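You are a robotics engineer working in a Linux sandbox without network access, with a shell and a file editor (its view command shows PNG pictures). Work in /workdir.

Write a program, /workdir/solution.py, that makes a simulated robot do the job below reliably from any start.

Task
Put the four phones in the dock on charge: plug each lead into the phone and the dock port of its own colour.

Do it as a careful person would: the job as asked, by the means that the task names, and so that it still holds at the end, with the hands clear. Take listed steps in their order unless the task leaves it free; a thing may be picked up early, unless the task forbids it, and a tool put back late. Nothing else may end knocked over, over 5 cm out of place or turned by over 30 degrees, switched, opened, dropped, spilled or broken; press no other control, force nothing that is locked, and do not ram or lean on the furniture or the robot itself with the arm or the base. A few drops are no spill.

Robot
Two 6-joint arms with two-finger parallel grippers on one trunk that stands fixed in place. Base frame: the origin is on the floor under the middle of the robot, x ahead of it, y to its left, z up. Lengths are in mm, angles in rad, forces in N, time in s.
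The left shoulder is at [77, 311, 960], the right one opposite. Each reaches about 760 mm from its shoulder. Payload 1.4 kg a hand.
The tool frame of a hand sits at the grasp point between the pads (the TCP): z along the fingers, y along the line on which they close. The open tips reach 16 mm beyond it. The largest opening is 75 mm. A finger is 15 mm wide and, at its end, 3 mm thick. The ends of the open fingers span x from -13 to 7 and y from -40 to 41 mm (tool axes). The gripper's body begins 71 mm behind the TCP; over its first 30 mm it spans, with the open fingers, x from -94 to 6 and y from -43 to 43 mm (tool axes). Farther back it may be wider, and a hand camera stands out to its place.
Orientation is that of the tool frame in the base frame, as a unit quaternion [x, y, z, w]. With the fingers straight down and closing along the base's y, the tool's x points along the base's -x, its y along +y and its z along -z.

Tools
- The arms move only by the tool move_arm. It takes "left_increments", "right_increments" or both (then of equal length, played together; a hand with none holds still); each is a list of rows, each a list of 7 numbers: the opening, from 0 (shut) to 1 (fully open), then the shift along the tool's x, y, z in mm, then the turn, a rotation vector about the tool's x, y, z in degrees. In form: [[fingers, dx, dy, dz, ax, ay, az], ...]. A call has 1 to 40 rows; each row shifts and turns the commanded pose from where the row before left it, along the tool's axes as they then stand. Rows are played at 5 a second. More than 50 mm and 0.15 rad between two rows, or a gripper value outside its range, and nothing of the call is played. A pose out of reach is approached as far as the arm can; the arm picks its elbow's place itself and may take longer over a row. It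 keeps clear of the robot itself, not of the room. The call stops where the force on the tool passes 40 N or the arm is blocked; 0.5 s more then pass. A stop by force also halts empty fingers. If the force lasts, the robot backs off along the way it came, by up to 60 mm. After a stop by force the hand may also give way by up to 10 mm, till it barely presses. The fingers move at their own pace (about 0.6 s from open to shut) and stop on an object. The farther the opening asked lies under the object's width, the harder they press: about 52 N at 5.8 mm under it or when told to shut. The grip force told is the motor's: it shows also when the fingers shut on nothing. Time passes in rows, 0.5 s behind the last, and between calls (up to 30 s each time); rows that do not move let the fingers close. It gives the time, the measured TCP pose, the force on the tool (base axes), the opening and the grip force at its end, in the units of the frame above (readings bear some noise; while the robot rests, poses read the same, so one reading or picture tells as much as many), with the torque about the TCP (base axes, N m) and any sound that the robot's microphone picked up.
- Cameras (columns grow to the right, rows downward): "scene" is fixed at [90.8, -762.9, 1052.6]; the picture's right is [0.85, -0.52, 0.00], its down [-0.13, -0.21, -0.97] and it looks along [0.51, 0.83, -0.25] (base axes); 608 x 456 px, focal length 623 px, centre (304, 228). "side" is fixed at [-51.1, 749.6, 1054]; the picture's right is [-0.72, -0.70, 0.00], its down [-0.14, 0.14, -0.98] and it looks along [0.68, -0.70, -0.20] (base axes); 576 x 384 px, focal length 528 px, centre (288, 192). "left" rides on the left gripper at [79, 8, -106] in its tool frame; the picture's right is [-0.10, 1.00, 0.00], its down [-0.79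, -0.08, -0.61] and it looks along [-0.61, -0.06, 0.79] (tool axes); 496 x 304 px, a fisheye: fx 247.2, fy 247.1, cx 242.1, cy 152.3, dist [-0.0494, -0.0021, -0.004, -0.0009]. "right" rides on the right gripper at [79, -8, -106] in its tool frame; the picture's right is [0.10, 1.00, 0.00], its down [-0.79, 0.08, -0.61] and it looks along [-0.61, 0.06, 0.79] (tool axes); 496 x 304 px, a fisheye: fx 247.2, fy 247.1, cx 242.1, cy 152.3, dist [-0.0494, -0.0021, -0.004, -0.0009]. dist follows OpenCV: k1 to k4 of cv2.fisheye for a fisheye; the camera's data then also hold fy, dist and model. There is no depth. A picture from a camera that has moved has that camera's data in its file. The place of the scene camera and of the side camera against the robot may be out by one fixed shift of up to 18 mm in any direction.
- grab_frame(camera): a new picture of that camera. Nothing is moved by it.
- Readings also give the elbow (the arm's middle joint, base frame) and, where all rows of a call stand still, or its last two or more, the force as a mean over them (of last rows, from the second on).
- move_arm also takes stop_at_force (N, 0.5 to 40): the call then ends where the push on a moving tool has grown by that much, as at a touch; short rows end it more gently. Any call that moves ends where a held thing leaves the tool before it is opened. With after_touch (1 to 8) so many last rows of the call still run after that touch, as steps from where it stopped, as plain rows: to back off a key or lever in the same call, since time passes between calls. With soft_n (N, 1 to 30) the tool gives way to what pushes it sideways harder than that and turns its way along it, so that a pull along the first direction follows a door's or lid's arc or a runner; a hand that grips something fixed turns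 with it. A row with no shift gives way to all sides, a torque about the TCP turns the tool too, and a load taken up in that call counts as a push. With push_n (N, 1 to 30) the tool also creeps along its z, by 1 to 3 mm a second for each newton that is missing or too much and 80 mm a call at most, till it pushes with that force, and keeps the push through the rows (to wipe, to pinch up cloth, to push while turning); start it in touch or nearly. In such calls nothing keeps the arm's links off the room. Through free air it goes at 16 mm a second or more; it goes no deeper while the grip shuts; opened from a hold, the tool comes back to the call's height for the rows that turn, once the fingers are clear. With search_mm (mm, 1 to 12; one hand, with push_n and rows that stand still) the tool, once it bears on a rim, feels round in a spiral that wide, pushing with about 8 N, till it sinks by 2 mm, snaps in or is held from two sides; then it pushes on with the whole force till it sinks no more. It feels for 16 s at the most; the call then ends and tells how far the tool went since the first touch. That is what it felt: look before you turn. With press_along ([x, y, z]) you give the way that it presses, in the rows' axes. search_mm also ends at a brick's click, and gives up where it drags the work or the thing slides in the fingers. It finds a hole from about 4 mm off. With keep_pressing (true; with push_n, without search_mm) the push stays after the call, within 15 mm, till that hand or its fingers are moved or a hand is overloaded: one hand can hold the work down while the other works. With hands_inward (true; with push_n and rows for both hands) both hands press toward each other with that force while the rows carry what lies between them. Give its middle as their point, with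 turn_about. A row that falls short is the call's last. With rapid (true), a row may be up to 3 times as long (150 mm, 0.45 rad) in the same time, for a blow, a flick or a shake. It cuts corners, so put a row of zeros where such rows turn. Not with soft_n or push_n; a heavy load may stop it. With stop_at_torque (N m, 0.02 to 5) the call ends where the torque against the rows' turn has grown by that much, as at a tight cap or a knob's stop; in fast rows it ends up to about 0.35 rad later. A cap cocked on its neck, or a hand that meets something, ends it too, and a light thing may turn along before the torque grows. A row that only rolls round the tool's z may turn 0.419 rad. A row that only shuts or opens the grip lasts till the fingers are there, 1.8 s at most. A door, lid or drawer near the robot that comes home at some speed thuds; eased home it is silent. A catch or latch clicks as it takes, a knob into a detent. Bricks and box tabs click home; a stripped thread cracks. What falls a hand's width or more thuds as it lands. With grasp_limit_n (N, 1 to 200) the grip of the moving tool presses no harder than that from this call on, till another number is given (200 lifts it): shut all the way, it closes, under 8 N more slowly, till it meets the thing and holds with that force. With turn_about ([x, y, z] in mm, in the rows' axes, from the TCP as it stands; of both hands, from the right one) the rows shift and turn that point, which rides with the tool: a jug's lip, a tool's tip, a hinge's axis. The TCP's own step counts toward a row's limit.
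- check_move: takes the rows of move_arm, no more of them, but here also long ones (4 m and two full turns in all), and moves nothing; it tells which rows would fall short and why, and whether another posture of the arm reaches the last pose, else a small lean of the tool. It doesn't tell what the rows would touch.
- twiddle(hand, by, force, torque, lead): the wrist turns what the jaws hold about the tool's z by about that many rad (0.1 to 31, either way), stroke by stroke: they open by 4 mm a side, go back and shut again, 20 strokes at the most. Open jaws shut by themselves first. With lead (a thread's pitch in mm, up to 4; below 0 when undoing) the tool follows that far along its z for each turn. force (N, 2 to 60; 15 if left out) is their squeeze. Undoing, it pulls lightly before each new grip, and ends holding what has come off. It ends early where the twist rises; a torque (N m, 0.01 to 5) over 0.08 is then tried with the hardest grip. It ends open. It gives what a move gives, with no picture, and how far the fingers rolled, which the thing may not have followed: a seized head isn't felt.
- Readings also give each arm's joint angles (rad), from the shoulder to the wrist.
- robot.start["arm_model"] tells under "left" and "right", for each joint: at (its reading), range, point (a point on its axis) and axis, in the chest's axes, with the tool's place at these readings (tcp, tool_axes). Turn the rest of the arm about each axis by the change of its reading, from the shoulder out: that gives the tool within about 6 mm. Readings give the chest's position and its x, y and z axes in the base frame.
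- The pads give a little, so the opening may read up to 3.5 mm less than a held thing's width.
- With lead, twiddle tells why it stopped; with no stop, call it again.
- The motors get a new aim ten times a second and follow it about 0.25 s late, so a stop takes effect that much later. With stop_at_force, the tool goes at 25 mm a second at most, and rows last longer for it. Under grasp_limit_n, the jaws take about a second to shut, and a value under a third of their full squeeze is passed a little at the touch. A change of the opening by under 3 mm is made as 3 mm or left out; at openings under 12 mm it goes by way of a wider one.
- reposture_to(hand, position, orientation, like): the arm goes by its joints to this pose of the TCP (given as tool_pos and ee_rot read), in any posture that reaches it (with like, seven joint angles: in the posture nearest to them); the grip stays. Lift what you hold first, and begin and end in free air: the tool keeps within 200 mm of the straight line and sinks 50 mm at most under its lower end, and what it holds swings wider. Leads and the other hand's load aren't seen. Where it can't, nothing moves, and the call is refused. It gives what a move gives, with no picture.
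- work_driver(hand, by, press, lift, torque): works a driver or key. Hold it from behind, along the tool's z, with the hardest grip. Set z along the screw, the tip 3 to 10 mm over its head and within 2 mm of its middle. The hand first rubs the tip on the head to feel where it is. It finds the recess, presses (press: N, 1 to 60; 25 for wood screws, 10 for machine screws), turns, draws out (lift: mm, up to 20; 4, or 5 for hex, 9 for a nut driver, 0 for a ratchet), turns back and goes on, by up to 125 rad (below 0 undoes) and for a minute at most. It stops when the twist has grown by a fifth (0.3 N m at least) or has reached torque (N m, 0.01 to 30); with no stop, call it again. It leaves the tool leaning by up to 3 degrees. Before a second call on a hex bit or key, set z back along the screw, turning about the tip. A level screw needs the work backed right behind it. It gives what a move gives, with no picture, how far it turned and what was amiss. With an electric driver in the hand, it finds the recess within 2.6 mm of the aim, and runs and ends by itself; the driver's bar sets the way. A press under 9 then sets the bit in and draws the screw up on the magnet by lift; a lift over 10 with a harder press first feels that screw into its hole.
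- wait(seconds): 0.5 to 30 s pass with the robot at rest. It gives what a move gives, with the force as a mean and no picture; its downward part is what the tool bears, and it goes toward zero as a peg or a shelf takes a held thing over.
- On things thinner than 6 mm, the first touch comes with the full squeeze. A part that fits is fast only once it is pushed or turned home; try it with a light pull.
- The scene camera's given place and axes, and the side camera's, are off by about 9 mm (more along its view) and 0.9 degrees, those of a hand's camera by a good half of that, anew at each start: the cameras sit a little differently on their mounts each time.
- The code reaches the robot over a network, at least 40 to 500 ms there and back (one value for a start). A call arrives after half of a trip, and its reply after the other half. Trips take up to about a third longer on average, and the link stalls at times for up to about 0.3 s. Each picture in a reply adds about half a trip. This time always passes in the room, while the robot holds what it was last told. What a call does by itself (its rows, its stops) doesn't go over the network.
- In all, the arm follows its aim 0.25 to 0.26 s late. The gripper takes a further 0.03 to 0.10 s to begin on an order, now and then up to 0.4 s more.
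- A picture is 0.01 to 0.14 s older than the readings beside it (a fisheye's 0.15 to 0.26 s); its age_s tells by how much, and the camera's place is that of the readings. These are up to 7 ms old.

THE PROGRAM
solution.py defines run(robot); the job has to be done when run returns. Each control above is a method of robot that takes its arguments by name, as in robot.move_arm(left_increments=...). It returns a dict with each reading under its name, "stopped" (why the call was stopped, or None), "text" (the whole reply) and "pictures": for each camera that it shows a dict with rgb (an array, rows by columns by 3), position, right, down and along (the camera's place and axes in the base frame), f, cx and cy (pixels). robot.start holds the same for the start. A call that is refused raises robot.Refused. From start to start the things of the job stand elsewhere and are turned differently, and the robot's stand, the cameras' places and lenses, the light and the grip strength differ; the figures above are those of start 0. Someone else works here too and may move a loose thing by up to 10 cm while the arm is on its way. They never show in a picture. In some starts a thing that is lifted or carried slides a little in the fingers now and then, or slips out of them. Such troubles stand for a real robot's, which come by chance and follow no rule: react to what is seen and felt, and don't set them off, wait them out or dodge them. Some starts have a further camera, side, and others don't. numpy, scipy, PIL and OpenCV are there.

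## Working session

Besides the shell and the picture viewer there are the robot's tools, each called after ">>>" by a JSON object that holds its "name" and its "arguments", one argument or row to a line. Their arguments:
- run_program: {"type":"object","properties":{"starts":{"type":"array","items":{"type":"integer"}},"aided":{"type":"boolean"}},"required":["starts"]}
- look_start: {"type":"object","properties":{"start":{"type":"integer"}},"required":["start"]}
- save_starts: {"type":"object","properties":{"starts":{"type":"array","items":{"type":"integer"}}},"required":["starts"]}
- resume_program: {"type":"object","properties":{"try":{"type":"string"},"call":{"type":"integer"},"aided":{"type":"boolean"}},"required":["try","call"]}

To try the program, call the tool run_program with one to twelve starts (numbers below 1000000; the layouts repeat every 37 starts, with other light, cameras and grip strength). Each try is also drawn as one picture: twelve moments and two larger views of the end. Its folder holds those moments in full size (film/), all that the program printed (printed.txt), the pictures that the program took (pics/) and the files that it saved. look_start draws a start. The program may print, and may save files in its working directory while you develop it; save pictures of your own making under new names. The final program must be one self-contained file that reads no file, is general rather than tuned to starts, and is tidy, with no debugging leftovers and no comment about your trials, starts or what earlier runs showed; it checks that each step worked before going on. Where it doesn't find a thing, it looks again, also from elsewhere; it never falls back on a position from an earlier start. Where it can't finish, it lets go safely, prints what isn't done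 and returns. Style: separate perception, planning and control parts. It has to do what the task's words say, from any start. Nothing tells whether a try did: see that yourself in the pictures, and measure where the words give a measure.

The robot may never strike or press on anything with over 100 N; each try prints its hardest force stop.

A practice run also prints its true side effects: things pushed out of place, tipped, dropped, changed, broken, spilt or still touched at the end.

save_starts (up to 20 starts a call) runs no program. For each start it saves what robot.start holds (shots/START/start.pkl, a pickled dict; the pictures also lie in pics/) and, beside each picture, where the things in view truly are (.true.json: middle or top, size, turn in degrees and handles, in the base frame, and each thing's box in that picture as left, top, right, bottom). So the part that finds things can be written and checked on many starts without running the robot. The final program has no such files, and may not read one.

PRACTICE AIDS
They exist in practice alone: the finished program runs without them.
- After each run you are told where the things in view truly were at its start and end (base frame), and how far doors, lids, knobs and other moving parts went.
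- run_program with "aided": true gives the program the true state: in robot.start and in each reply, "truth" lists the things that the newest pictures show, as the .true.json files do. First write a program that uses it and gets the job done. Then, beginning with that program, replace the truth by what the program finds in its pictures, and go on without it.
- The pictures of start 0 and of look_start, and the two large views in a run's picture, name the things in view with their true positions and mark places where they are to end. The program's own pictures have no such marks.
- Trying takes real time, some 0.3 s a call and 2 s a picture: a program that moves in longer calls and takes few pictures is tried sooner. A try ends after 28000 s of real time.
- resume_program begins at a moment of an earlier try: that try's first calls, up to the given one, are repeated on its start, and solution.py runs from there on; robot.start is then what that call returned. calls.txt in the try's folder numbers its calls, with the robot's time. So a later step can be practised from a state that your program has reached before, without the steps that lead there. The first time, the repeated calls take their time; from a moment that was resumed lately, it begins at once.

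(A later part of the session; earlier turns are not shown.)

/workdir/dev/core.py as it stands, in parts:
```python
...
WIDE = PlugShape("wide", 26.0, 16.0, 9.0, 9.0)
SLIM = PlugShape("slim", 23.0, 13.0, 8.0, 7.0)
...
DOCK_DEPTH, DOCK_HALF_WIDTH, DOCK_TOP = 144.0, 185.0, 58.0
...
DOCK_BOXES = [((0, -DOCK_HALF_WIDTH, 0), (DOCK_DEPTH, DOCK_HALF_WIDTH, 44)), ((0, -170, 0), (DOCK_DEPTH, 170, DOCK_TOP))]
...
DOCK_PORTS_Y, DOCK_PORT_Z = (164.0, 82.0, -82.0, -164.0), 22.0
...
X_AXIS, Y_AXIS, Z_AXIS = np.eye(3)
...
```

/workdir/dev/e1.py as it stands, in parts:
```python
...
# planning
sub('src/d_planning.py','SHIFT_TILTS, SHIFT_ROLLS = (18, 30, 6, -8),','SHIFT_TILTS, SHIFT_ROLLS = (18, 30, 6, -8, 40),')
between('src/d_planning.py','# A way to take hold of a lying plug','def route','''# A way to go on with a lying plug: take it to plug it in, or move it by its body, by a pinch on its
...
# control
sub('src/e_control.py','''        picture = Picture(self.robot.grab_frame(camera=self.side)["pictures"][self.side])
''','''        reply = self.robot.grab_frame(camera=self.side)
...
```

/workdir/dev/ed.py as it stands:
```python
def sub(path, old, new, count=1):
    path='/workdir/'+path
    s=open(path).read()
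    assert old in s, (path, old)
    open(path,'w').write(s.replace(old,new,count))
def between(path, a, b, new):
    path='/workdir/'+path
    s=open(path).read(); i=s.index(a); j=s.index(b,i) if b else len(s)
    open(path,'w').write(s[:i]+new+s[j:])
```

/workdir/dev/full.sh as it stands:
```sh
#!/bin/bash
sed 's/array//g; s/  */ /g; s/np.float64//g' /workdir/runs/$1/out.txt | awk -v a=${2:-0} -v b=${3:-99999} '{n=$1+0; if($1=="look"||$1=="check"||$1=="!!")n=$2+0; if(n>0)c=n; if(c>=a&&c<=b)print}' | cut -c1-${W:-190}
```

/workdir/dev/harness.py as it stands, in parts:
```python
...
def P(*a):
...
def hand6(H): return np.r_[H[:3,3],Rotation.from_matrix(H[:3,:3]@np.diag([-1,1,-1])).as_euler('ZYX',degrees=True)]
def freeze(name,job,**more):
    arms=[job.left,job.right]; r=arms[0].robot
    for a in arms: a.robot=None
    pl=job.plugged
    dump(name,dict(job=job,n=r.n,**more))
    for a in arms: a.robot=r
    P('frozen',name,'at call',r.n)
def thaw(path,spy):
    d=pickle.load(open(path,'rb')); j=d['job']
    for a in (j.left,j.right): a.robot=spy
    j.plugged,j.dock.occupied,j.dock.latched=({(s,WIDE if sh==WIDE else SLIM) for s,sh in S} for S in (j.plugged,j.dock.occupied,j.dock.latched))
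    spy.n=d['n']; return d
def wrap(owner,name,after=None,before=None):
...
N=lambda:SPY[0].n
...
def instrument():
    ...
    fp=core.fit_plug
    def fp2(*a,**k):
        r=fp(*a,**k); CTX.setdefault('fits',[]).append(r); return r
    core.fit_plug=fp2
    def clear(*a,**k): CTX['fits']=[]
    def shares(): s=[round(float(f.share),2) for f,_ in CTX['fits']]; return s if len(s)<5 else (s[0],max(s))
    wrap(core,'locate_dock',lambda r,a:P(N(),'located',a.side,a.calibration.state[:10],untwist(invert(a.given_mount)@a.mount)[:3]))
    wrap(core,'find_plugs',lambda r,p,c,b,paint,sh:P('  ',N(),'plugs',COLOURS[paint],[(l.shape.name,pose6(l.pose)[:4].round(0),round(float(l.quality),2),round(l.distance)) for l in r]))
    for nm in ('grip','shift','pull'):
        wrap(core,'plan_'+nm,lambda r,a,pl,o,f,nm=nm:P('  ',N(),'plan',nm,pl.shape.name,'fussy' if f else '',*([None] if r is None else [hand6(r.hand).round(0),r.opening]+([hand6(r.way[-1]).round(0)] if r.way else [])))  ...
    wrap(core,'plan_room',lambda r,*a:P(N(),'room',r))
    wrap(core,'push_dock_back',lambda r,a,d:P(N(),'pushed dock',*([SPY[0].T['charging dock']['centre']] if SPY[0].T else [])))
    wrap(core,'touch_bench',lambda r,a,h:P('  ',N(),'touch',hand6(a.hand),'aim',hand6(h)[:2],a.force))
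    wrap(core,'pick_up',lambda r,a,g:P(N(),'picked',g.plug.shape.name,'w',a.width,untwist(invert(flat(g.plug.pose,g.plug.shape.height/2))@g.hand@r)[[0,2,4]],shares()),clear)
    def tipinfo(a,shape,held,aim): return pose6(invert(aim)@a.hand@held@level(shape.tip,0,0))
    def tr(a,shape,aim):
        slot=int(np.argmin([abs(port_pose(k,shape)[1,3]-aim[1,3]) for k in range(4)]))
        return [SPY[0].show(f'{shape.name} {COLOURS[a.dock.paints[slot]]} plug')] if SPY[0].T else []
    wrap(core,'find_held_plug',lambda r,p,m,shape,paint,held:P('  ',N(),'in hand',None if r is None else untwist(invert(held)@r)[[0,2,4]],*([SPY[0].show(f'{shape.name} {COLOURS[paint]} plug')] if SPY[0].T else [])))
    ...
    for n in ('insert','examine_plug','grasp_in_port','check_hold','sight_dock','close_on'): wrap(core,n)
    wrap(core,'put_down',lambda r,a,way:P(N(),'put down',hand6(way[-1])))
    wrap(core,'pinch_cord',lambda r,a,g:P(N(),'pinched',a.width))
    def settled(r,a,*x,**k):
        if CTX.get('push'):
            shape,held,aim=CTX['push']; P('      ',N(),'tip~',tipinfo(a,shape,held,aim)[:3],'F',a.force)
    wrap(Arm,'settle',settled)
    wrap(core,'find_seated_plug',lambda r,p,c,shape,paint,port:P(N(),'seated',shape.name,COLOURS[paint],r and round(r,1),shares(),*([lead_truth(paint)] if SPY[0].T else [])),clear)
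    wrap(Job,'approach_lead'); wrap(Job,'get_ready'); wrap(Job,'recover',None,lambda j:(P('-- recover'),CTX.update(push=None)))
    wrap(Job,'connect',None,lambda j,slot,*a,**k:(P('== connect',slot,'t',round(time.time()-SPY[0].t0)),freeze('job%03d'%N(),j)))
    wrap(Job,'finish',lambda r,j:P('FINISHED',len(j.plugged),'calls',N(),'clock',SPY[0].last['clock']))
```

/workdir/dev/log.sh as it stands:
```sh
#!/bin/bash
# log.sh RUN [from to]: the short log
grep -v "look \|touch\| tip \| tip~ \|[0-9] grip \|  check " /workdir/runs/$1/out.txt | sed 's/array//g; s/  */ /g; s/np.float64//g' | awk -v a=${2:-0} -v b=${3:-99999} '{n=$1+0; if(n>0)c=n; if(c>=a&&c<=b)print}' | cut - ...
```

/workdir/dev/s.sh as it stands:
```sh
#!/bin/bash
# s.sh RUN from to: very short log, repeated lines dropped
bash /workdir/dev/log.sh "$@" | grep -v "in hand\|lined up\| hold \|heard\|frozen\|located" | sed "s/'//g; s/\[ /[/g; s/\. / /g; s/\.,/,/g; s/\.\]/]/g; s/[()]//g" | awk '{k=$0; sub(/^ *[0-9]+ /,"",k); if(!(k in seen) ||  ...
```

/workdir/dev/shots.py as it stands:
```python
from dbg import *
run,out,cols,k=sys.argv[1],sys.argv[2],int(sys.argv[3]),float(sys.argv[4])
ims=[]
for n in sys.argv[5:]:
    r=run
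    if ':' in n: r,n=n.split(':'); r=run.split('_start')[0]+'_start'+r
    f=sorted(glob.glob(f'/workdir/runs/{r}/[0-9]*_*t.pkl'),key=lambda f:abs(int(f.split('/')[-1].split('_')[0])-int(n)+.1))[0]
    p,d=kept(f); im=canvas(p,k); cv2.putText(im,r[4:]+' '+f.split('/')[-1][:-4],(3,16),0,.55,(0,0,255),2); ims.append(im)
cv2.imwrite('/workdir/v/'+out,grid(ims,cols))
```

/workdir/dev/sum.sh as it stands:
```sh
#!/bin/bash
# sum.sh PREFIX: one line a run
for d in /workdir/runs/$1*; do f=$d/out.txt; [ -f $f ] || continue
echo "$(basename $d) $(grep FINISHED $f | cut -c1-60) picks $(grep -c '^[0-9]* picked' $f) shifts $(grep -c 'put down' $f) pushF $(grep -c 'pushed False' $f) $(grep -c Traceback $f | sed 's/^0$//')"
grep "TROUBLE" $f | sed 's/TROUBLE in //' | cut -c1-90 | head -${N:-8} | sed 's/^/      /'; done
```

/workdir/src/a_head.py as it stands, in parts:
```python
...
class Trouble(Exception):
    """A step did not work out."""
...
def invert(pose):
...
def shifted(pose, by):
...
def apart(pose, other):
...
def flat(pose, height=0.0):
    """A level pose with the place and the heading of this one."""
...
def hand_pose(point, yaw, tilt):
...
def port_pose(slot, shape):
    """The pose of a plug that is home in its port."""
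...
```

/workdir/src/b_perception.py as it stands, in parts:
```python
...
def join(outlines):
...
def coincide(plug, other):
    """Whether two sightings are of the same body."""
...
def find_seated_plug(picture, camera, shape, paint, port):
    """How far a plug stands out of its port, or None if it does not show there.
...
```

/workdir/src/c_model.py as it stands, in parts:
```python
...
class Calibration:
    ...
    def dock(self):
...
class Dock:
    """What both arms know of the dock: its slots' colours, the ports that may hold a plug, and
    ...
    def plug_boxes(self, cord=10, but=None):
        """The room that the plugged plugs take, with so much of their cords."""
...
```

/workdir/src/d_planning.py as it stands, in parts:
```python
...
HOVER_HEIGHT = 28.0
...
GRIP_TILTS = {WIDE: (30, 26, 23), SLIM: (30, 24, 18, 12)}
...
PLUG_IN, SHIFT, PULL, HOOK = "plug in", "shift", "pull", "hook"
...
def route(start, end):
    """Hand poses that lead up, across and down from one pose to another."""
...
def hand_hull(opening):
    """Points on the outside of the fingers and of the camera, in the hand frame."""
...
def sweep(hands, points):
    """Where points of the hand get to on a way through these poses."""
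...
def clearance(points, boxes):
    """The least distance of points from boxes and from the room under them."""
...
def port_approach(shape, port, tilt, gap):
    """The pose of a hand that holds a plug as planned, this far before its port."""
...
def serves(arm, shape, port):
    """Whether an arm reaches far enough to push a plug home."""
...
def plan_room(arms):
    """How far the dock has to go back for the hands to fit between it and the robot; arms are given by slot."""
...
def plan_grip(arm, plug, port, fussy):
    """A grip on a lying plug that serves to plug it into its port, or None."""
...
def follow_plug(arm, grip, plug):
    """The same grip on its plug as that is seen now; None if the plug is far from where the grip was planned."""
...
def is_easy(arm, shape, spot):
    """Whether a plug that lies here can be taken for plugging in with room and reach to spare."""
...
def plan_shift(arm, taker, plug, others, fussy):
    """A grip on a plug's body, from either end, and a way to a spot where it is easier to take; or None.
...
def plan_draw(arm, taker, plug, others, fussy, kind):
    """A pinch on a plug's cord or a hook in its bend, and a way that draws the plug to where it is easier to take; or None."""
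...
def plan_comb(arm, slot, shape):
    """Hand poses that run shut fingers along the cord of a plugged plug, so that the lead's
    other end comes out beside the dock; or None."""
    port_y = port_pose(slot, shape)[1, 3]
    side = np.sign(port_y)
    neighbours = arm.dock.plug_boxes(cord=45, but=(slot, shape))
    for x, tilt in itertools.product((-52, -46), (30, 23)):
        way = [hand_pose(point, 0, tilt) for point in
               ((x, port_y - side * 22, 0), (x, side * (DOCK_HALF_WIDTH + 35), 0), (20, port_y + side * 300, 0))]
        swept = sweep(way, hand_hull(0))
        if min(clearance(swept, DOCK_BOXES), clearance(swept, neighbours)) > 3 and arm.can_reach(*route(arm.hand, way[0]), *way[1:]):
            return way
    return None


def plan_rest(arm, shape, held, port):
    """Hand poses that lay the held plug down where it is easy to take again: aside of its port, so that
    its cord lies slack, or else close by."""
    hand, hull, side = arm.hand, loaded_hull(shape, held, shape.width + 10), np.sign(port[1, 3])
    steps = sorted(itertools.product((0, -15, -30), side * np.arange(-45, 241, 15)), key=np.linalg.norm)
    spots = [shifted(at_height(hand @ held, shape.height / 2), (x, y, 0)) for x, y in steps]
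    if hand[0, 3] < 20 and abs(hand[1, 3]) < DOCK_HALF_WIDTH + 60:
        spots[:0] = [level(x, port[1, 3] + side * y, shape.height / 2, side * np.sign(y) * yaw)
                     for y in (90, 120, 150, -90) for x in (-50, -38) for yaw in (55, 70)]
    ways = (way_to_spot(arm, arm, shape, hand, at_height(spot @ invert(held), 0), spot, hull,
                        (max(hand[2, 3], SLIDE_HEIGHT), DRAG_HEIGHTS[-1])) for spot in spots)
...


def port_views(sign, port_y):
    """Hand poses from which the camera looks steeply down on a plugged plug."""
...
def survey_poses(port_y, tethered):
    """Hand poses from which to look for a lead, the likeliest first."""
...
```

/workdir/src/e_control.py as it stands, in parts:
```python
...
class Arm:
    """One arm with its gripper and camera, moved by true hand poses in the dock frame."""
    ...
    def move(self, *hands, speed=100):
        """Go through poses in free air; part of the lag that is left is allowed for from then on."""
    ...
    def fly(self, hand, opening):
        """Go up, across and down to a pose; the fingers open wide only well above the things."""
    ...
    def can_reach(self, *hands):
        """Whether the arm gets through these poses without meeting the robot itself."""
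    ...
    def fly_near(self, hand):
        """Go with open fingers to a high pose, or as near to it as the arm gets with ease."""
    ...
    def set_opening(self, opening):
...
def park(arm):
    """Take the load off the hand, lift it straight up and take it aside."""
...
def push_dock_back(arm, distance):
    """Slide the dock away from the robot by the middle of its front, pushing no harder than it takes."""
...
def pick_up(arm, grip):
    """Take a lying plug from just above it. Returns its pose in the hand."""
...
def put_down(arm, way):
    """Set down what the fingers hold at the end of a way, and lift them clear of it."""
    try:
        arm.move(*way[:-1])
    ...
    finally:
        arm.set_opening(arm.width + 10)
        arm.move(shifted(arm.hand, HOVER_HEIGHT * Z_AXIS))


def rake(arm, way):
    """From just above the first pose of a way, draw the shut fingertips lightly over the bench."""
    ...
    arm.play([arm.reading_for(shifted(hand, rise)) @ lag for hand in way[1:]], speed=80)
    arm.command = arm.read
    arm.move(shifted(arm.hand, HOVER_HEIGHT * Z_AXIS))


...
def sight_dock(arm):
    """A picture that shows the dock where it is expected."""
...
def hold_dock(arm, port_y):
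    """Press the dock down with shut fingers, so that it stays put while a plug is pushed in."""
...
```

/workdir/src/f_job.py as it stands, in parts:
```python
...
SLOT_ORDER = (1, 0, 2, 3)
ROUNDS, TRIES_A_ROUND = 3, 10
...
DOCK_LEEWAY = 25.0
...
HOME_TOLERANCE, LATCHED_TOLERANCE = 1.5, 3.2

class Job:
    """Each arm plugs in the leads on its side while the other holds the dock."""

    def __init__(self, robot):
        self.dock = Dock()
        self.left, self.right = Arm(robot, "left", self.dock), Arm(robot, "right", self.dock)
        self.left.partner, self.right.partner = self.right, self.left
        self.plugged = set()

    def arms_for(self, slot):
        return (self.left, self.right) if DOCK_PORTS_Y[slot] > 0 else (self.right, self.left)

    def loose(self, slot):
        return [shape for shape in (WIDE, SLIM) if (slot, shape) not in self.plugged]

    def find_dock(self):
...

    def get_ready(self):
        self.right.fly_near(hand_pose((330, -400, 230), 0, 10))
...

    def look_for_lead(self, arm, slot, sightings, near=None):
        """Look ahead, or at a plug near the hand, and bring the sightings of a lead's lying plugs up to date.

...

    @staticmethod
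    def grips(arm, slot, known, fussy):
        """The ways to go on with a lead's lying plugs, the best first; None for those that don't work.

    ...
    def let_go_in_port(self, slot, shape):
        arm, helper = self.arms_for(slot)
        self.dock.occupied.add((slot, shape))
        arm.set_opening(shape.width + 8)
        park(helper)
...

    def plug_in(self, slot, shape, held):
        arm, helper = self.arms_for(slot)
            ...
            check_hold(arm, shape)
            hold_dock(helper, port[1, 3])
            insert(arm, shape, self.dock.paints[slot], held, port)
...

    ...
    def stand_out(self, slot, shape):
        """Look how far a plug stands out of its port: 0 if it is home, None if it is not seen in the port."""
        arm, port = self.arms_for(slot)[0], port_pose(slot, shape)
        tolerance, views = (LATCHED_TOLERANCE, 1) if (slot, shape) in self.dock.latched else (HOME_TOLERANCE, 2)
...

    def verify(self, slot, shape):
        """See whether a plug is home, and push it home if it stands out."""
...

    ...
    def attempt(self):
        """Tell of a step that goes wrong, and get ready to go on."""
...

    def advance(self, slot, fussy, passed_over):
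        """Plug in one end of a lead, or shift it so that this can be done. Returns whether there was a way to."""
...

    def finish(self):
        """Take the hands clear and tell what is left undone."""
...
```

```bash
cd /workdir/dev; cat > e2.py <<'E'
from ed import *
sub('src/e_control.py','''    arm.command = arm.read
    arm.move(shifted(arm.hand, HOVER''','''    arm.move(shifted(arm.hand, HOVER''')
between('src/d_planning.py','    neighbours = arm.dock.plug_boxes(cord=45','def plan_rest','''    boxes = DOCK_BOXES + arm.dock.plug_boxes(cord=4) + arm.dock.plug_boxes(cord=45, but=(slot, shape))
    for x, tilt in itertools.product((-46, -52, -58, -64), (30, 23)):
        way = [hand_pose(point, 0, tilt) for point in
               ((x, port_y - side * 30, 0), (x, side * (DOCK_HALF_WIDTH + 35), 0), (20, port_y + side * 300, 0))]
        if clearance(sweep(way, hand_hull(0)), boxes) > 3 and arm.can_reach(*route(arm.hand, way[0]), *way[1:]):
            return way
    return None


''')
between('src/f_job.py','class Job:','    def loose','''class Job:
    """Each arm plugs in the leads on its side while the other holds the dock."""

    def __init__(self, robot):
        self.dock = Dock()
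        self.left, self.right = Arm(robot, "left", self.dock), Arm(robot, "right", self.dock)
        self.left.partner, self.right.partner = self.right, self.left
        self.takers, self.plugged = {}, set()
        self.tried, self.combs = [], 0

    def own_arm(self, slot):
        return self.left if DOCK_PORTS_Y[slot] > 0 else self.right

''')
between('src/f_job.py','    def get_ready','    def look_for_lead','''    def make_room(self):
        home = self.left.calibration.dock
        for _ in range(2):
            distance = min(plan_room([self.own_arm(slot) for slot in range(4)]), DOCK_LEEWAY - apart(home, self.left.calibration.dock))
            if distance < 8:
                return
            with self.attempt():
                push_dock_back(self.left, distance)
                self.find_dock()

    def get_ready(self):
        """Find the dock and give each port to the arm on its side, unless only the other one reaches it."""
        self.right.fly_near(hand_pose((330, -400, 230), 0, 10))
        self.find_dock()
        self.make_room()
        for slot, shape in itertools.product(range(4), (WIDE, SLIM)):
            own = self.own_arm(slot)
            self.takers[slot, shape] = next((arm for arm in (own, own.partner) if serves(arm, shape, port_pose(slot, shape))), own)

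''')
between('src/f_job.py','    @staticmethod\n    def grips','    def plug_in','''    def grips(self, arm, slot, known, fussy):
        """The ways to go on with a lead's lying plugs, the best first; None for those that don't work.

        The plug next to the dock should go ahead: the other then trails without making a loop.
        A plug that is the other arm's to take is only brought within its reach.
        """
        plugs, movable = sorted(known.values(), key=lambda plug: abs(plug.pose[1, 3])), []
        for plug, uncrowded in itertools.product(plugs, (True, False) if fussy else (False,)):
            taker, port = self.takers[slot, plug.shape], port_pose(slot, plug.shape)
            if taker is arm:
                yield plan_grip(arm, plug, port, uncrowded)
                if not arm.can_reach(*route(arm.hand, port_approach(plug.shape, port, GRIP_TILTS[plug.shape][-1], 4))):
                    continue
            elif is_easy(taker, plug.shape, flat(plug.pose, plug.shape.height / 2)):
                return
            movable.append((arm, taker, plug, [other for other in plugs if other is not plug], uncrowded))
            yield plan_shift(*movable[-1])
            yield plan_draw(*movable[-1], PULL)
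        yield from (plan_draw(*move, HOOK) for move in movable)

    def is_worth_trying(self, grip):
        return grip is not None and sum(old.kind == grip.kind and coincide(old.plug, grip.plug) for old in self.tried) < 2

    def approach_lead(self, arm, slot, fussy):
        """Find a lead's loose plugs and hover over the best grip. Returns it, or None."""
        sightings, poses = [], survey_poses(DOCK_PORTS_Y[slot], len(self.loose(slot)) == 1)
        park(arm.partner)
        for pose in poses:
            arm.fly_near(pose)
            known = self.look_for_lead(arm, slot, sightings)
            for _ in range(5):
                if len(known) < len(self.loose(slot)) and pose is not poses[-1]:
                    break
                grip = next(filter(self.is_worth_trying, self.grips(arm, slot, known, fussy)), None)
                if grip is None:
                    return None
                arm.fly(shifted(grip.hand, HOVER_HEIGHT * Z_AXIS), grip.opening)
                if grip.kind in (PLUG_IN, SHIFT):
                    known = self.look_for_lead(arm, slot, sightings, grip.plug)
                    grip = follow_plug(arm, grip, known.get(grip.plug.shape))
                if grip:
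                    return grip
        return None

    def let_go_in_port(self, slot, shape):
        arm = self.takers[slot, shape]
        self.dock.occupied.add((slot, shape))
        arm.set_opening(shape.width + 8)
        park(arm.partner)
        arm.move(shifted(arm.hand, HOVER_HEIGHT * Z_AXIS), speed=60)

''')
sub('src/f_job.py','''        arm, helper = self.arms_for(slot)
        port, snaps = port_pose(slot, shape), self.dock.snaps''','''        arm, port, snaps = self.takers[slot, shape], port_pose(slot, shape), self.dock.snaps''')
sub('src/f_job.py','            hold_dock(helper, port[1, 3])','            hold_dock(arm.partner, port[1, 3])')
sub('src/f_job.py','''        arm, helper = self.arms_for(slot)
        port = port_pose(slot, shape)
        hold_dock(helper, port[1, 3])''','''        arm, port = self.takers[slot, shape], port_pose(slot, shape)
        hold_dock(arm.partner, port[1, 3])''')
between('src/f_job.py','        arm, port = self.arms_for(slot)[0], port_pose','    def verify','''        arm, port = self.takers[slot, shape], port_pose(slot, shape)
        tolerance, views = (LATCHED_TOLERANCE, 1) if (slot, shape) in self.dock.latched else (HOME_TOLERANCE, 2)
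        outs, sighted = [], False
        park(arm.partner)
        for pose in port_views(arm.sign, port[1, 3]):
            arm.fly_near(pose)
            with contextlib.suppress(Trouble):
                picture, sighted = sight_dock(arm), True
                out = find_seated_plug(picture, invert(arm.sighting.pose), shape, self.dock.paints[slot], port)
                outs += [] if out is None else [out]
            if sum(out < tolerance for out in outs) >= views:
                return 0
        if not sighted:
            raise Trouble("the dock is not where it was")
        return max(np.median(outs), tolerance) if outs else None

''')
between('src/f_job.py','    def advance','    def finish','''    def use(self, arm, slot, grip):
        """Do what a grip was planned for, from just above it."""
        self.tried.append(grip)
        if grip.kind == PLUG_IN:
            self.plug_in(slot, grip.plug.shape, pick_up(arm, grip))
            self.verify(slot, grip.plug.shape)
        elif grip.kind == HOOK:
            rake(arm, [grip.hand, *grip.way[1:-1]])
        else:
            (pick_up if grip.kind == SHIFT else pinch_cord)(arm, grip)
            put_down(arm, grip.way)

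    def comb_out(self, slot):
        """Bring out the loose end of a lead whose other end is plugged in. Returns whether there was a way to."""
        arm = self.own_arm(slot)
        way = next((plan_comb(arm, slot, shape) for shape in (WIDE, SLIM) if (slot, shape) in self.plugged), None)
        if way is None or self.combs >= 2:
            return False
        self.combs += 1
        park(arm.partner)
        arm.fly(shifted(way[0], HOVER_HEIGHT * Z_AXIS), 0)
        rake(arm, way)
        return True

    def advance(self, slot, fussy):
        """Plug in one end of a lead, or move it so that this can be done. Returns whether there was a way to."""
        for shape in self.loose(slot):
            if (slot, shape) in self.dock.occupied:
                self.verify(slot, shape)
                return True
        for arm in dict.fromkeys([self.own_arm(slot)] + [self.takers[slot, shape] for shape in self.loose(slot)]):
            grip = self.approach_lead(arm, slot, fussy)
            if grip:
                self.use(arm, slot, grip)
                return True
        return self.comb_out(slot)

    def connect(self, slot):
        """Plug in both ends of a lead, as far as that can be done now."""
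        self.tried, self.combs, tries = [], 0, 0
        for _ in range(TRIES_A_ROUND):
            loose = len(self.loose(slot))
            with self.attempt():
                if not loose or not self.advance(slot, tries < 2):
                    return
            tries = tries + 1 if len(self.loose(slot)) == loose else 0

    def work(self):
        self.get_ready()
        for _ in range(ROUNDS):
            for slot in SLOT_ORDER:
                self.connect(slot)
            for slot, shape in sorted(self.plugged):
                with self.attempt():
                    self.verify(slot, shape)
            if len(self.plugged) == 8:
                return

''')
# harness
sub('dev/harness.py','''    spy.n=d['n']; return d''','''    if not hasattr(j,'takers'): j.takers={(s,h):j.own_arm(s) for s in range(4) for h in (WIDE,SLIM)}
    j.tried=[]; j.combs=0
    spy.n=d['n']; return d''')
sub('dev/harness.py','''    pl=job.plugged
''','''    job.tried=[]
''')
between('dev/harness.py',"    for nm in ('grip','shift','pull'):","    wrap(core,'plan_room'",'''    def told(r,nm,pl,f):
        if r is None or r.way: P('  ',N(),'plan',nm,pl.shape.name,'fussy' if f else '',*([None] if r is None else [hand6(r.hand).round(0),r.opening,hand6(r.way[-1]).round(0)]))
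        else: P('  ',N(),'grip',hand6(r.hand).round(0),r.opening)
    wrap(core,'plan_grip',lambda r,a,pl,o,f:told(r,'grip',pl,f))
    wrap(core,'plan_shift',lambda r,a,t,pl,o,f:told(r,'shift',pl,f))
    wrap(core,'plan_draw',lambda r,a,t,pl,o,f,k:told(r,k,pl,f))
    wrap(core,'plan_comb',lambda r,a,s,h:P('  ',N(),'plan comb',r and [hand6(w).round(0) for w in r]))
    wrap(core,'rake',lambda r,a,w:P(N(),'raked',hand6(a.hand),a.force))
    wrap(Job,'get_ready',lambda r,j:P(N(),'takers',''.join(a.side[0] for a in j.takers.values())))
''')
sub('dev/harness.py',"wrap(Job,'approach_lead'); wrap(Job,'get_ready');","wrap(Job,'approach_lead');")
sub('dev/harness.py',"lambda j,slot,*a,**k:(P('== connect',slot,'t',round(time.time()-SPY[0].t0)),freeze('job%03d'%N(),j)))","lambda j,slot,*a,**k:j.loose(slot) and (P('== connect',slot,'t',round(time.time()-SPY[0].t0)),freeze('job%03d'%N(),j)))")
E
python3 e2.py; bash build.sh; python3 -c "import core,harness"; grep -n "arms_for\|on_cord" ../src/*; ls stub*; cat stub_res*.py 2>/dev/null | head -30; ls ../runs/033_start2/job* ../runs/032_start24/job*
```

```text
stub_main.py
stub_ready.py
../runs/032_start24/job050.pkl
../runs/032_start24/job189.pkl
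../runs/032_start24/job297.pkl
../runs/032_start24/job427.pkl
../runs/032_start24/job575.pkl
../runs/032_start24/job630.pkl
../runs/033_start2/job050.pkl
../runs/033_start2/job172.pkl
../runs/033_start2/job265.pkl
../runs/033_start2/job380.pkl
../runs/033_start2/job520.pkl
../runs/033_start2/job550.pkl
```

>>> {"name": "run_program", "arguments": {
  "starts": [7,25,2],
  "aided": true
}}

```text
start 7: the program ran to its end; ended at 696 s after 586 calls; force stops 0; side effects: none; picture: runs/034_start7/film.png
truly, at the start (base frame, mm): yellow lead middle [501.0, 459.0, 722.0]; wide yellow plug middle [589.0, 454.0, 724.0], turned -108.0 degrees; slim yellow plug middle [577.0, 413.0, 724.0], turned -108.0 degrees; purple lead middle [427.0, 392.0, 722.0]; wide purple plug middle [514.0, 382.0, 724.0], turned -110.0 degrees; slim purple plug middle [500.0, 343.0, 724.0], turned -110.0 degrees; green lead middle [675.0, -97.0, 722.0]; wide green plug middle [761.0, -77.0, 724.0], turned -91.0 degrees; slim green plug middle [761.0, -119.0, 724.0], turned -91.0 degrees; orange lead middle [455.0, -267.0, 722.0]; wide orange plug middle [522.0, -210.0, 724.0], turned -63.0 degrees; slim orange plug middle [541.0, -247.0, 724.0], turned -63.0 degrees
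truly, at the end (base frame, mm): yellow lead middle [398.0, 258.0, 743.0]; wide yellow plug middle [481.0, 280.0, 742.0], turned -88.0 degrees; slim yellow plug middle [483.0, 239.0, 771.0], turned -87.0 degrees; purple lead middle [401.0, 174.0, 743.0]; wide purple plug middle [484.0, 198.0, 742.0], turned -88.0 degrees; slim purple plug middle [486.0, 158.0, 771.0], turned -88.0 degrees; green lead middle [675.0, -97.0, 722.0]; wide green plug middle [761.0, -77.0, 724.0], turned -91.0 degrees; slim green plug middle [761.0, -119.0, 724.0], turned -91.0 degrees; orange lead middle [414.0, -31.0, 746.0]; wide orange plug middle [495.0, -48.0, 742.0], turned -88.0 degrees; slim orange plug middle [494.0, -6.0, 771.0], turned -87.0 degrees; yellow phone middle [565.0, 243.0, 771.0], turned -87.0 degrees; curing lamp key middle [745.0, 390.0, 784.0], slid to -0.0 (shut 0.0, open 2.0); ultraviolet curing lamp middle [745.0, 430.0, 752.0], turned -90.0 degrees; microfibre cloth middle [746.0, -227.0, 723.0], its own corners [[815.0, -294.0, 723.0], [811.0, -164.0, 725.0], [681.0, -162.0, 723.0], [685.0, -292.0, 723.0]], 100% lying open
truly, parts that move: curing lamp key slides from 0 (shut) to 2 (open) mm: -0 at the start, -0 to -0 on the way, -0 at the end
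Not done: the wide plug of the green lead is not in its port.
Not done: the slim plug of the green lead is not in its port.

start 25: the program ran to its end; ended at 856 s after 641 calls; force stops 0; side effects: none; picture: runs/034_start25/film.png
truly, at the start (base frame, mm): yellow lead middle [485.0, 538.0, 722.0]; wide yellow plug middle [573.0, 536.0, 724.0], turned -105.0 degrees; slim yellow plug middle [562.0, 495.0, 724.0], turned -105.0 degrees; purple lead middle [513.0, 440.0, 722.0]; wide purple plug middle [601.0, 448.0, 724.0], turned -98.0 degrees; slim purple plug middle [595.0, 407.0, 724.0], turned -98.0 degrees; green lead middle [481.0, -90.0, 722.0]; wide green plug middle [568.0, -72.0, 724.0], turned -92.0 degrees; slim green plug middle [567.0, -114.0, 724.0], turned -92.0 degrees; orange lead middle [420.0, -141.0, 722.0]; wide orange plug middle [506.0, -159.0, 724.0], turned -115.0 degrees; slim orange plug middle [489.0, -197.0, 724.0], turned -115.0 degrees
truly, at the end (base frame, mm): yellow lead middle [451.0, 313.0, 743.0]; wide yellow plug middle [535.0, 332.0, 742.0], turned -92.0 degrees; slim yellow plug middle [534.0, 291.0, 771.0], turned -92.0 degrees; purple lead middle [449.0, 234.0, 742.0]; wide purple plug middle [533.0, 250.0, 742.0], turned -92.0 degrees; slim purple plug middle [532.0, 209.0, 771.0], turned -91.0 degrees; green lead middle [449.0, 109.0, 746.0]; wide green plug middle [528.0, 86.0, 742.0], turned -92.0 degrees; slim green plug middle [530.0, 127.0, 771.0], turned -92.0 degrees; orange lead middle [447.0, 27.0, 746.0]; wide orange plug middle [526.0, 4.0, 742.0], turned -92.0 degrees; slim orange plug middle [527.0, 45.0, 771.0], turned -92.0 degrees; yellow phone middle [617.0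, 288.0, 771.0], turned -92.0 degrees; curing lamp key middle [745.0, 440.0, 784.0], slid to -0.0 (shut 0.0, open 2.0); ultraviolet curing lamp middle [745.0, 480.0, 752.0], turned -90.0 degrees; purple phone middle [614.0, 206.0, 771.0], turned -92.0 degrees
truly, parts that move: curing lamp key slides from 0 (shut) to 2 (open) mm: -0 at the start, -0 to -0 on the way, -0 at the end

start 2: the program ran to its end; ended at 1039 s after 848 calls; force stops 0; side effects: none; picture: runs/034_start2/film.png
truly, at the start (base frame, mm): yellow lead middle [398.0, 293.0, 722.0]; wide yellow plug middle [489.0, 299.0, 725.0], turned -99.0 degrees; slim yellow plug middle [476.0, 253.0, 724.0], turned -103.0 degrees; purple lead middle [513.0, 277.0, 722.0]; wide purple plug middle [598.0, 259.0, 724.0], turned -115.0 degrees; slim purple plug middle [582.0, 221.0, 724.0], turned -116.0 degrees; green lead middle [400.0, -300.0, 722.0]; wide green plug middle [486.0, -284.0, 724.0], turned -93.0 degrees; slim green plug middle [484.0, -326.0, 724.0], turned -93.0 degrees; orange lead middle [514.0, -338.0, 722.0]; wide orange plug middle [595.0, -315.0, 724.0], turned -127.0 degrees; slim orange plug middle [570.0, -348.0, 724.0], turned -127.0 degrees; ultraviolet curing lamp plug middle [690.0, 508.0, 805.0], turned 0.0 degrees
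truly, at the end (base frame, mm): yellow lead middle [340.0, 89.0, 743.0]; wide yellow plug middle [362.0, 177.0, 724.0], turned -177.0 degrees; slim yellow plug middle [420.0, 85.0, 771.0], turned 96.0 degrees; purple lead middle [358.0, 59.0, 740.0]; wide purple plug middle [424.0, 44.0, 742.0], turned -84.0 degrees; slim purple plug middle [426.0, 6.0, 771.0], turned -90.0 degrees; green lead middle [359.0, -109.0, 746.0]; wide green plug middle [440.0, -119.0, 742.0], turned -85.0 degrees; slim green plug middle [436.0, -79.0, 771.0], turned -84.0 degrees; orange lead middle [388.0, -212.0, 780.0]; wide orange plug middle [448.0, -201.0, 742.0], turned -84.0 degrees; slim orange plug middle [444.0, -160.0, 771.0], turned -84.0 degrees; orange phone middle [526.0, -152.0, 771.0], turned -84.0 degrees; microfibre cloth middle [696.0, -377.0, 723.0], its own corners [[765.0, -444.0, 723.0], [761.0, -314.0, 725.0], [631.0, -313.0, 723.0], [635.0, -442.0, 723.0]], 100% lying open; yellow phone middle [502.0, 93.0, 771.0], turned -84.0 degrees; green phone middle [518.0, -71.0, 771.0], turned -84.0 degrees
truly, parts that move: curing lamp key slides from 0 (shut) to 2 (open) mm: -0 at the start, -0 to -0 on the way, -0 at the end; new phone battery pull tab turns from -9 (shut) to 180 (open) degrees: -9 at the start, -9 to -9 on the way, -9 at the end
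Setback: the grip closed to 21.6 mm on the wide plug.
Not done: the wide plug of the yellow lead is not in its port.
```

```bash
cd /workdir/dev; bash sum.sh 034; echo; bash s.sh 034_start7 280 380 | head -40; echo; bash s.sh 034_start25 290 480 | head -50; echo; bash s.sh 034_start2 50 420 | head -70
```

```text
034_start2 FINISHED 7 calls 848 clock 1039.2 picks 12 shifts 4 pushF 0 
      736 close_on the grip closed to 21.6 mm on the wide plug
034_start25 FINISHED 8 calls 641 clock 855.9 picks 8 shifts 0 pushF 0 
034_start7 FINISHED 6 calls 586 clock 696.4 picks 6 shifts 0 pushF 0 

 304 pushed True [3.3 0.5 -2.7] [-14, 163, 23], 1, 88
316 seated wide yellow -0.5 1.0, 1.0 {wide: [-14, 163, 23], 1, 88, slim: [-14, 122, 51], 1, 90}
== connect 2 t 256
 321 plugs green []
== connect 3 t 277
 348 plugs orange [slim, [36, -359, 3, 23], 0.83, 287, wide, [19, -322, 4, 19], 0.65, 276]
 351 plugs orange [slim, [38, -359, 2, 24], 0.8, 181, wide, [20, -320, 3, 25], 0.87, 176]
362 picked wide w 14.7 [0.6 -0.9 -0.2] 0.86, 0.86
 363 carry [[20, -321, 22], [20, -321, 22], [-53, -250, 22], [-53, -205, 22], [-23, -205, 22], [-23, -205, 22]]

 294 pushed True [6.3 1.8 -8.7] [2, 168, 24], 2, 83
306 seated wide yellow 1.4 0.5, 1.0 {wide: [-17, 162, 23], 5, 88, slim: [-14, 123, 51], 0, 91}
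309 seated wide yellow 2.2 0.21, 0.79 {wide: [-17, 162, 23], 5, 88, slim: [-14, 123, 51], 0, 91}
312 seated wide yellow 2.0 0.45, 1.0 {wide: [-17, 162, 23], 5, 88, slim: [-14, 123, 51], 0, 91}
 332 pushed True [-3.7 -0.7 3.1] [-15, 164, 22], 0, 89
344 seated wide yellow -0.1 0.95, 1.0 {wide: [-15, 164, 22], 0, 90, slim: [-14, 123, 51], 0, 91}
== connect 2 t 307
 349 plugs green [wide, [44, -238, 4, 1], 0.89, 302, slim, [44, -280, 3, 2], 0.89, 293]
 352 plugs green [slim, [46, -280, 3, -1], 0.7, 187, wide, [46, -237, 3, 1], 0.8, 187]
361 picked wide w 14.6 [0.5 -1 -0 ] 0.71, 0.71
 362 carry [[46, -236, 22], [46, -250, 22], [-53, -250, 22], [-53, -123, 22], [-23, -123, 22], [-23, -123, 22]]
 412 pushed True [4.1 4.2 3.3] [-13, -83, 22], 1, 90
425 seated wide green 0.1 1.0, 1.0 {wide: [-13, -82, 22], 0, 90, slim: [-48, -244, 4], -50, 90}
 430 plugs green [slim, [-40, -254, 4, -51], 0.86, 289]
 435 plugs green [slim, [-40, -256, 4, -55], 0.78, 307]
 438 plugs green [slim, [-40, -255, 3, -53], 0.56, 170]
446 picked slim w 11.8 [0.1 -1.1 0.3] 0.62, 0.62
 447 carry [[-42, -254, 42], [-21, -41, 42], [-21, -41, 33]]
 472 pushed True [-4.8 0.6 4.2] [-13, -41, 51], 0, 91

50 room 0
50 takers llllrrrr
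== connect 1 t 26
 53 plugs purple [wide, [192, 271, 4, -28], 0.84, 359, slim, [172, 235, 4, -29], 0.68, 351]
 56 plugs purple [slim, [174, 234, 2, -32], 0.72, 184, wide, [194, 272, 2, -29], 0.71, 185]
76 picked slim w 11.8 [1.2 -1 -0.1] 0.91, 0.91
 77 carry [[173, 231, 22], [173, 250, 22], [-51, 250, 22], [-51, 41, 22], [-21, 41, 22], [-21, 41, 33]]
 102 pushed True [-1.1 -0.1 3.1] [-14, 42, 51], -1, 90
114 seated slim purple -0.2 1.0, 1.0 {wide: [21, 258, 4], 46, 90, slim: [-14, 42, 51], -1, 90}
 117 plugs purple [wide, [28, 269, 5, 47], 0.97, 325]
 120 plugs purple [wide, [30, 269, 4, 45], 0.9, 187]
129 picked wide w 14.9 [0.3 -1.2 0.6] 0.97, 0.97
 130 carry [[30, 267, 22], [30, 267, 22], [-53, 250, 22], [-53, 123, 22], [-23, 123, 22], [-23, 123, 22]]
 157 pushed True [-0.4 -1.6 2.8] [-14, 82, 22], -1, 91
169 seated wide purple 0.4 1.0, 1.0 {wide: [-14, 82, 22], 0, 91, slim: [-14, 42, 51], -1, 90}
== connect 0 t 128
 172 plugs yellow [slim, [-12, 180, 4, 70], 0.54, 296, wide, [-33, 191, 4, 61], 0.52, 290]
 172 plan grip slim fussy None
 173 plan shift slim fussy None
 176 plan pull slim fussy None
 176 plan grip slim None
 177 plan shift slim None
 180 plan pull slim None
 183 plugs yellow [slim, [-8, 185, 2, 61], 0.82, 193, wide, [-31, 196, 3, 54], 0.9, 189]
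191 picked wide w 14.8 [-0.2 -1.3 0.7] 0.91, 0.91
 192 carry [[-33, 195, 22], [-23, 205, 22], [-23, 205, 22]]
 222 pushed True [-0.1 -0.6 4.1] [-13, 165, 22], 0, 90
234 seated wide yellow 0.0 1.0, 1.0 {wide: [-13, 165, 22], 0, 90, slim: [-17, 171, 4], 48, 90}
 237 plugs yellow []
 265 plan comb [[-46, 134, 0, 0, -30, 0], [-46, 220, 0, 0, -30, 0], [20, 464, 0, 0, -30, 0]]
275 raked [5.4 418.9 26.7 4.4 -27.1 -14.1] [1.9 0.4 -1.2]
 280 plugs yellow [slim, [-44, 300, 3, 61], 0.8, 295]
 283 plugs yellow [slim, [-30, 333, 4, 78], 0.49, 211]
291 picked slim w 11.8 [2 -1.2 0.7] 0.97, 0.97
 292 carry [[-46, 302, 42], [-21, 123, 42], [-21, 123, 33]]
 326 pushed True [0.2 -1.9 2.8] [-13, 124, 51], -180, 91
338 seated slim yellow -0.9 1.0, 1.0 {wide: [-59, 231, 4], -88, 90, slim: [-13, 124, 51], -180, 91}
== connect 2 t 285
 343 plugs green [wide, [30, -252, 3, -7], 0.71, 265]
 346 plugs green []
 352 plugs green [wide, [29, -252, 4, -10], 0.77, 301, slim, [23, -293, 3, -4], 0.83, 320]
 355 plugs green [slim, [24, -295, 4, -10], 0.45, 171, wide, [32, -253, 3, -9], 0.83, 168]
363 picked wide w 14.8 [-0.8 -0.8 -0.5] 0.74, 0.74
 364 carry [[30, -253, 22], [30, -253, 22], [-53, -250, 22], [-53, -123, 22], [-23, -123, 22], [-23, -123, 22]]
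 388 pushed True [-3.8 -1.4 7.1] [-14, -82, 22], 0, 89
400 seated wide green 0.0 1.0, 1.0 {wide: [-14, -82, 22], 0, 90, slim: [-34, -250, 4], -47, 90}
 403 plugs green [slim, [-24, -261, 4, -50], 0.74, 293]
 406 plugs green [slim, [-20, -263, 2, -47], 0.63, 166]
415 picked slim w 11.8 [-1.6 -0.9 -0.3] 0.64, 0.64
 416 carry [[-22, -259, 42], [-21, -41, 42], [-21, -41, 33]]
```

```bash
cd /workdir/dev; bash full.sh 034_start7 316 346 | head -30; bash full.sh 034_start2 262 340 | grep -v " tip" | head -40;  python3 shots.py 034_start7 a.png 3 0.9 321 324 327 330 333 336 2:237 2:269 2:280 2:283 2:294 2:338 >/dev/null
```

```text
316 seated wide yellow -0.5 (1.0, 1.0) {'wide': (([-14., 163., 23.]), 1, 88), 'slim': (([-14., 122., 51.]), 1, 90)}
== connect 2 t 256
frozen job316 at call 316
 321 plugs green []
 324 plugs green []
 327 plugs green []
 330 plugs green []
 333 plugs green []
 336 plugs green []
 339 plugs green []
 342 plugs green []
 345 plugs green []
== connect 3 t 277
frozen job345 at call 345
 264 plugs yellow []
 265 plan comb [([-46., 134., 0., 0., -30., 0.]), ([-46., 220., 0., 0., -30., 0.]), ([ 20., 464., 0., 0., -30., 0.])]
 273 touch [-44.7 133.5 1.4 0.1 -30.1 -0.1] aim [-46. 134.] [-0.6 -0.5 4.9]
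 274 heard: pop
275 raked [ 5.4 418.9 26.7 4.4 -27.1 -14.1] [ 1.9 0.4 -1.2]
 280 plugs yellow [('slim', ([-44., 300., 3., 61.]), 0.8, 295)]
 281 grip [-53. 283. 0. 61. -30. -0.] 27.0
 look 283 left [-54. 282. 29. 61. -29. 0.] [0. 0. 0. 0. 0. 0.] None
 283 plugs yellow [('slim', ([-30., 333., 4., 78.]), 0.49, 211)]
 289 touch [-54.5 282.5 1.2 60.5 -30.7 0.6] aim [-54.4 281.2] [ 0.8 -2.2 4.8]
 look 290 left [-54. 282. 1. 61. -31. 1.] [0. 0. 0. 0. 0. 0.] None
291 picked slim w 11.8 [ 2. -1.2 0.7] (0.97, 0.97)
 292 carry [([-46., 302., 42.]), ([-21., 123., 42.]), ([-21., 123., 33.])]
299 hold [ 67.1 -83.4 48.7 -0.3 -9.3 -0.5] [-2.1 -0.9 26.2]
 300 in hand [-0.1 -0.2 0. ] (([-33., 126., 33.]), 179, 91)
 314 lined up [-1.5 -0.6 0.2 -0.1 -0.1 -0. ] (180, 0.9) [-2.6 2.5 0. ] (([-21., 122., 51.]), 179, 92)
 325 heard: snap
 326 pushed True [ 0.2 -1.9 2.8] (([-13., 124., 51.]), -180, 91)
338 seated slim yellow -0.9 (1.0, 1.0) {'wide': (([-59., 231., 4.]), -88, 90), 'slim': (([-13., 124., 51.]), -180, 91)}
== connect 2 t 285
frozen job338 at call 338
```

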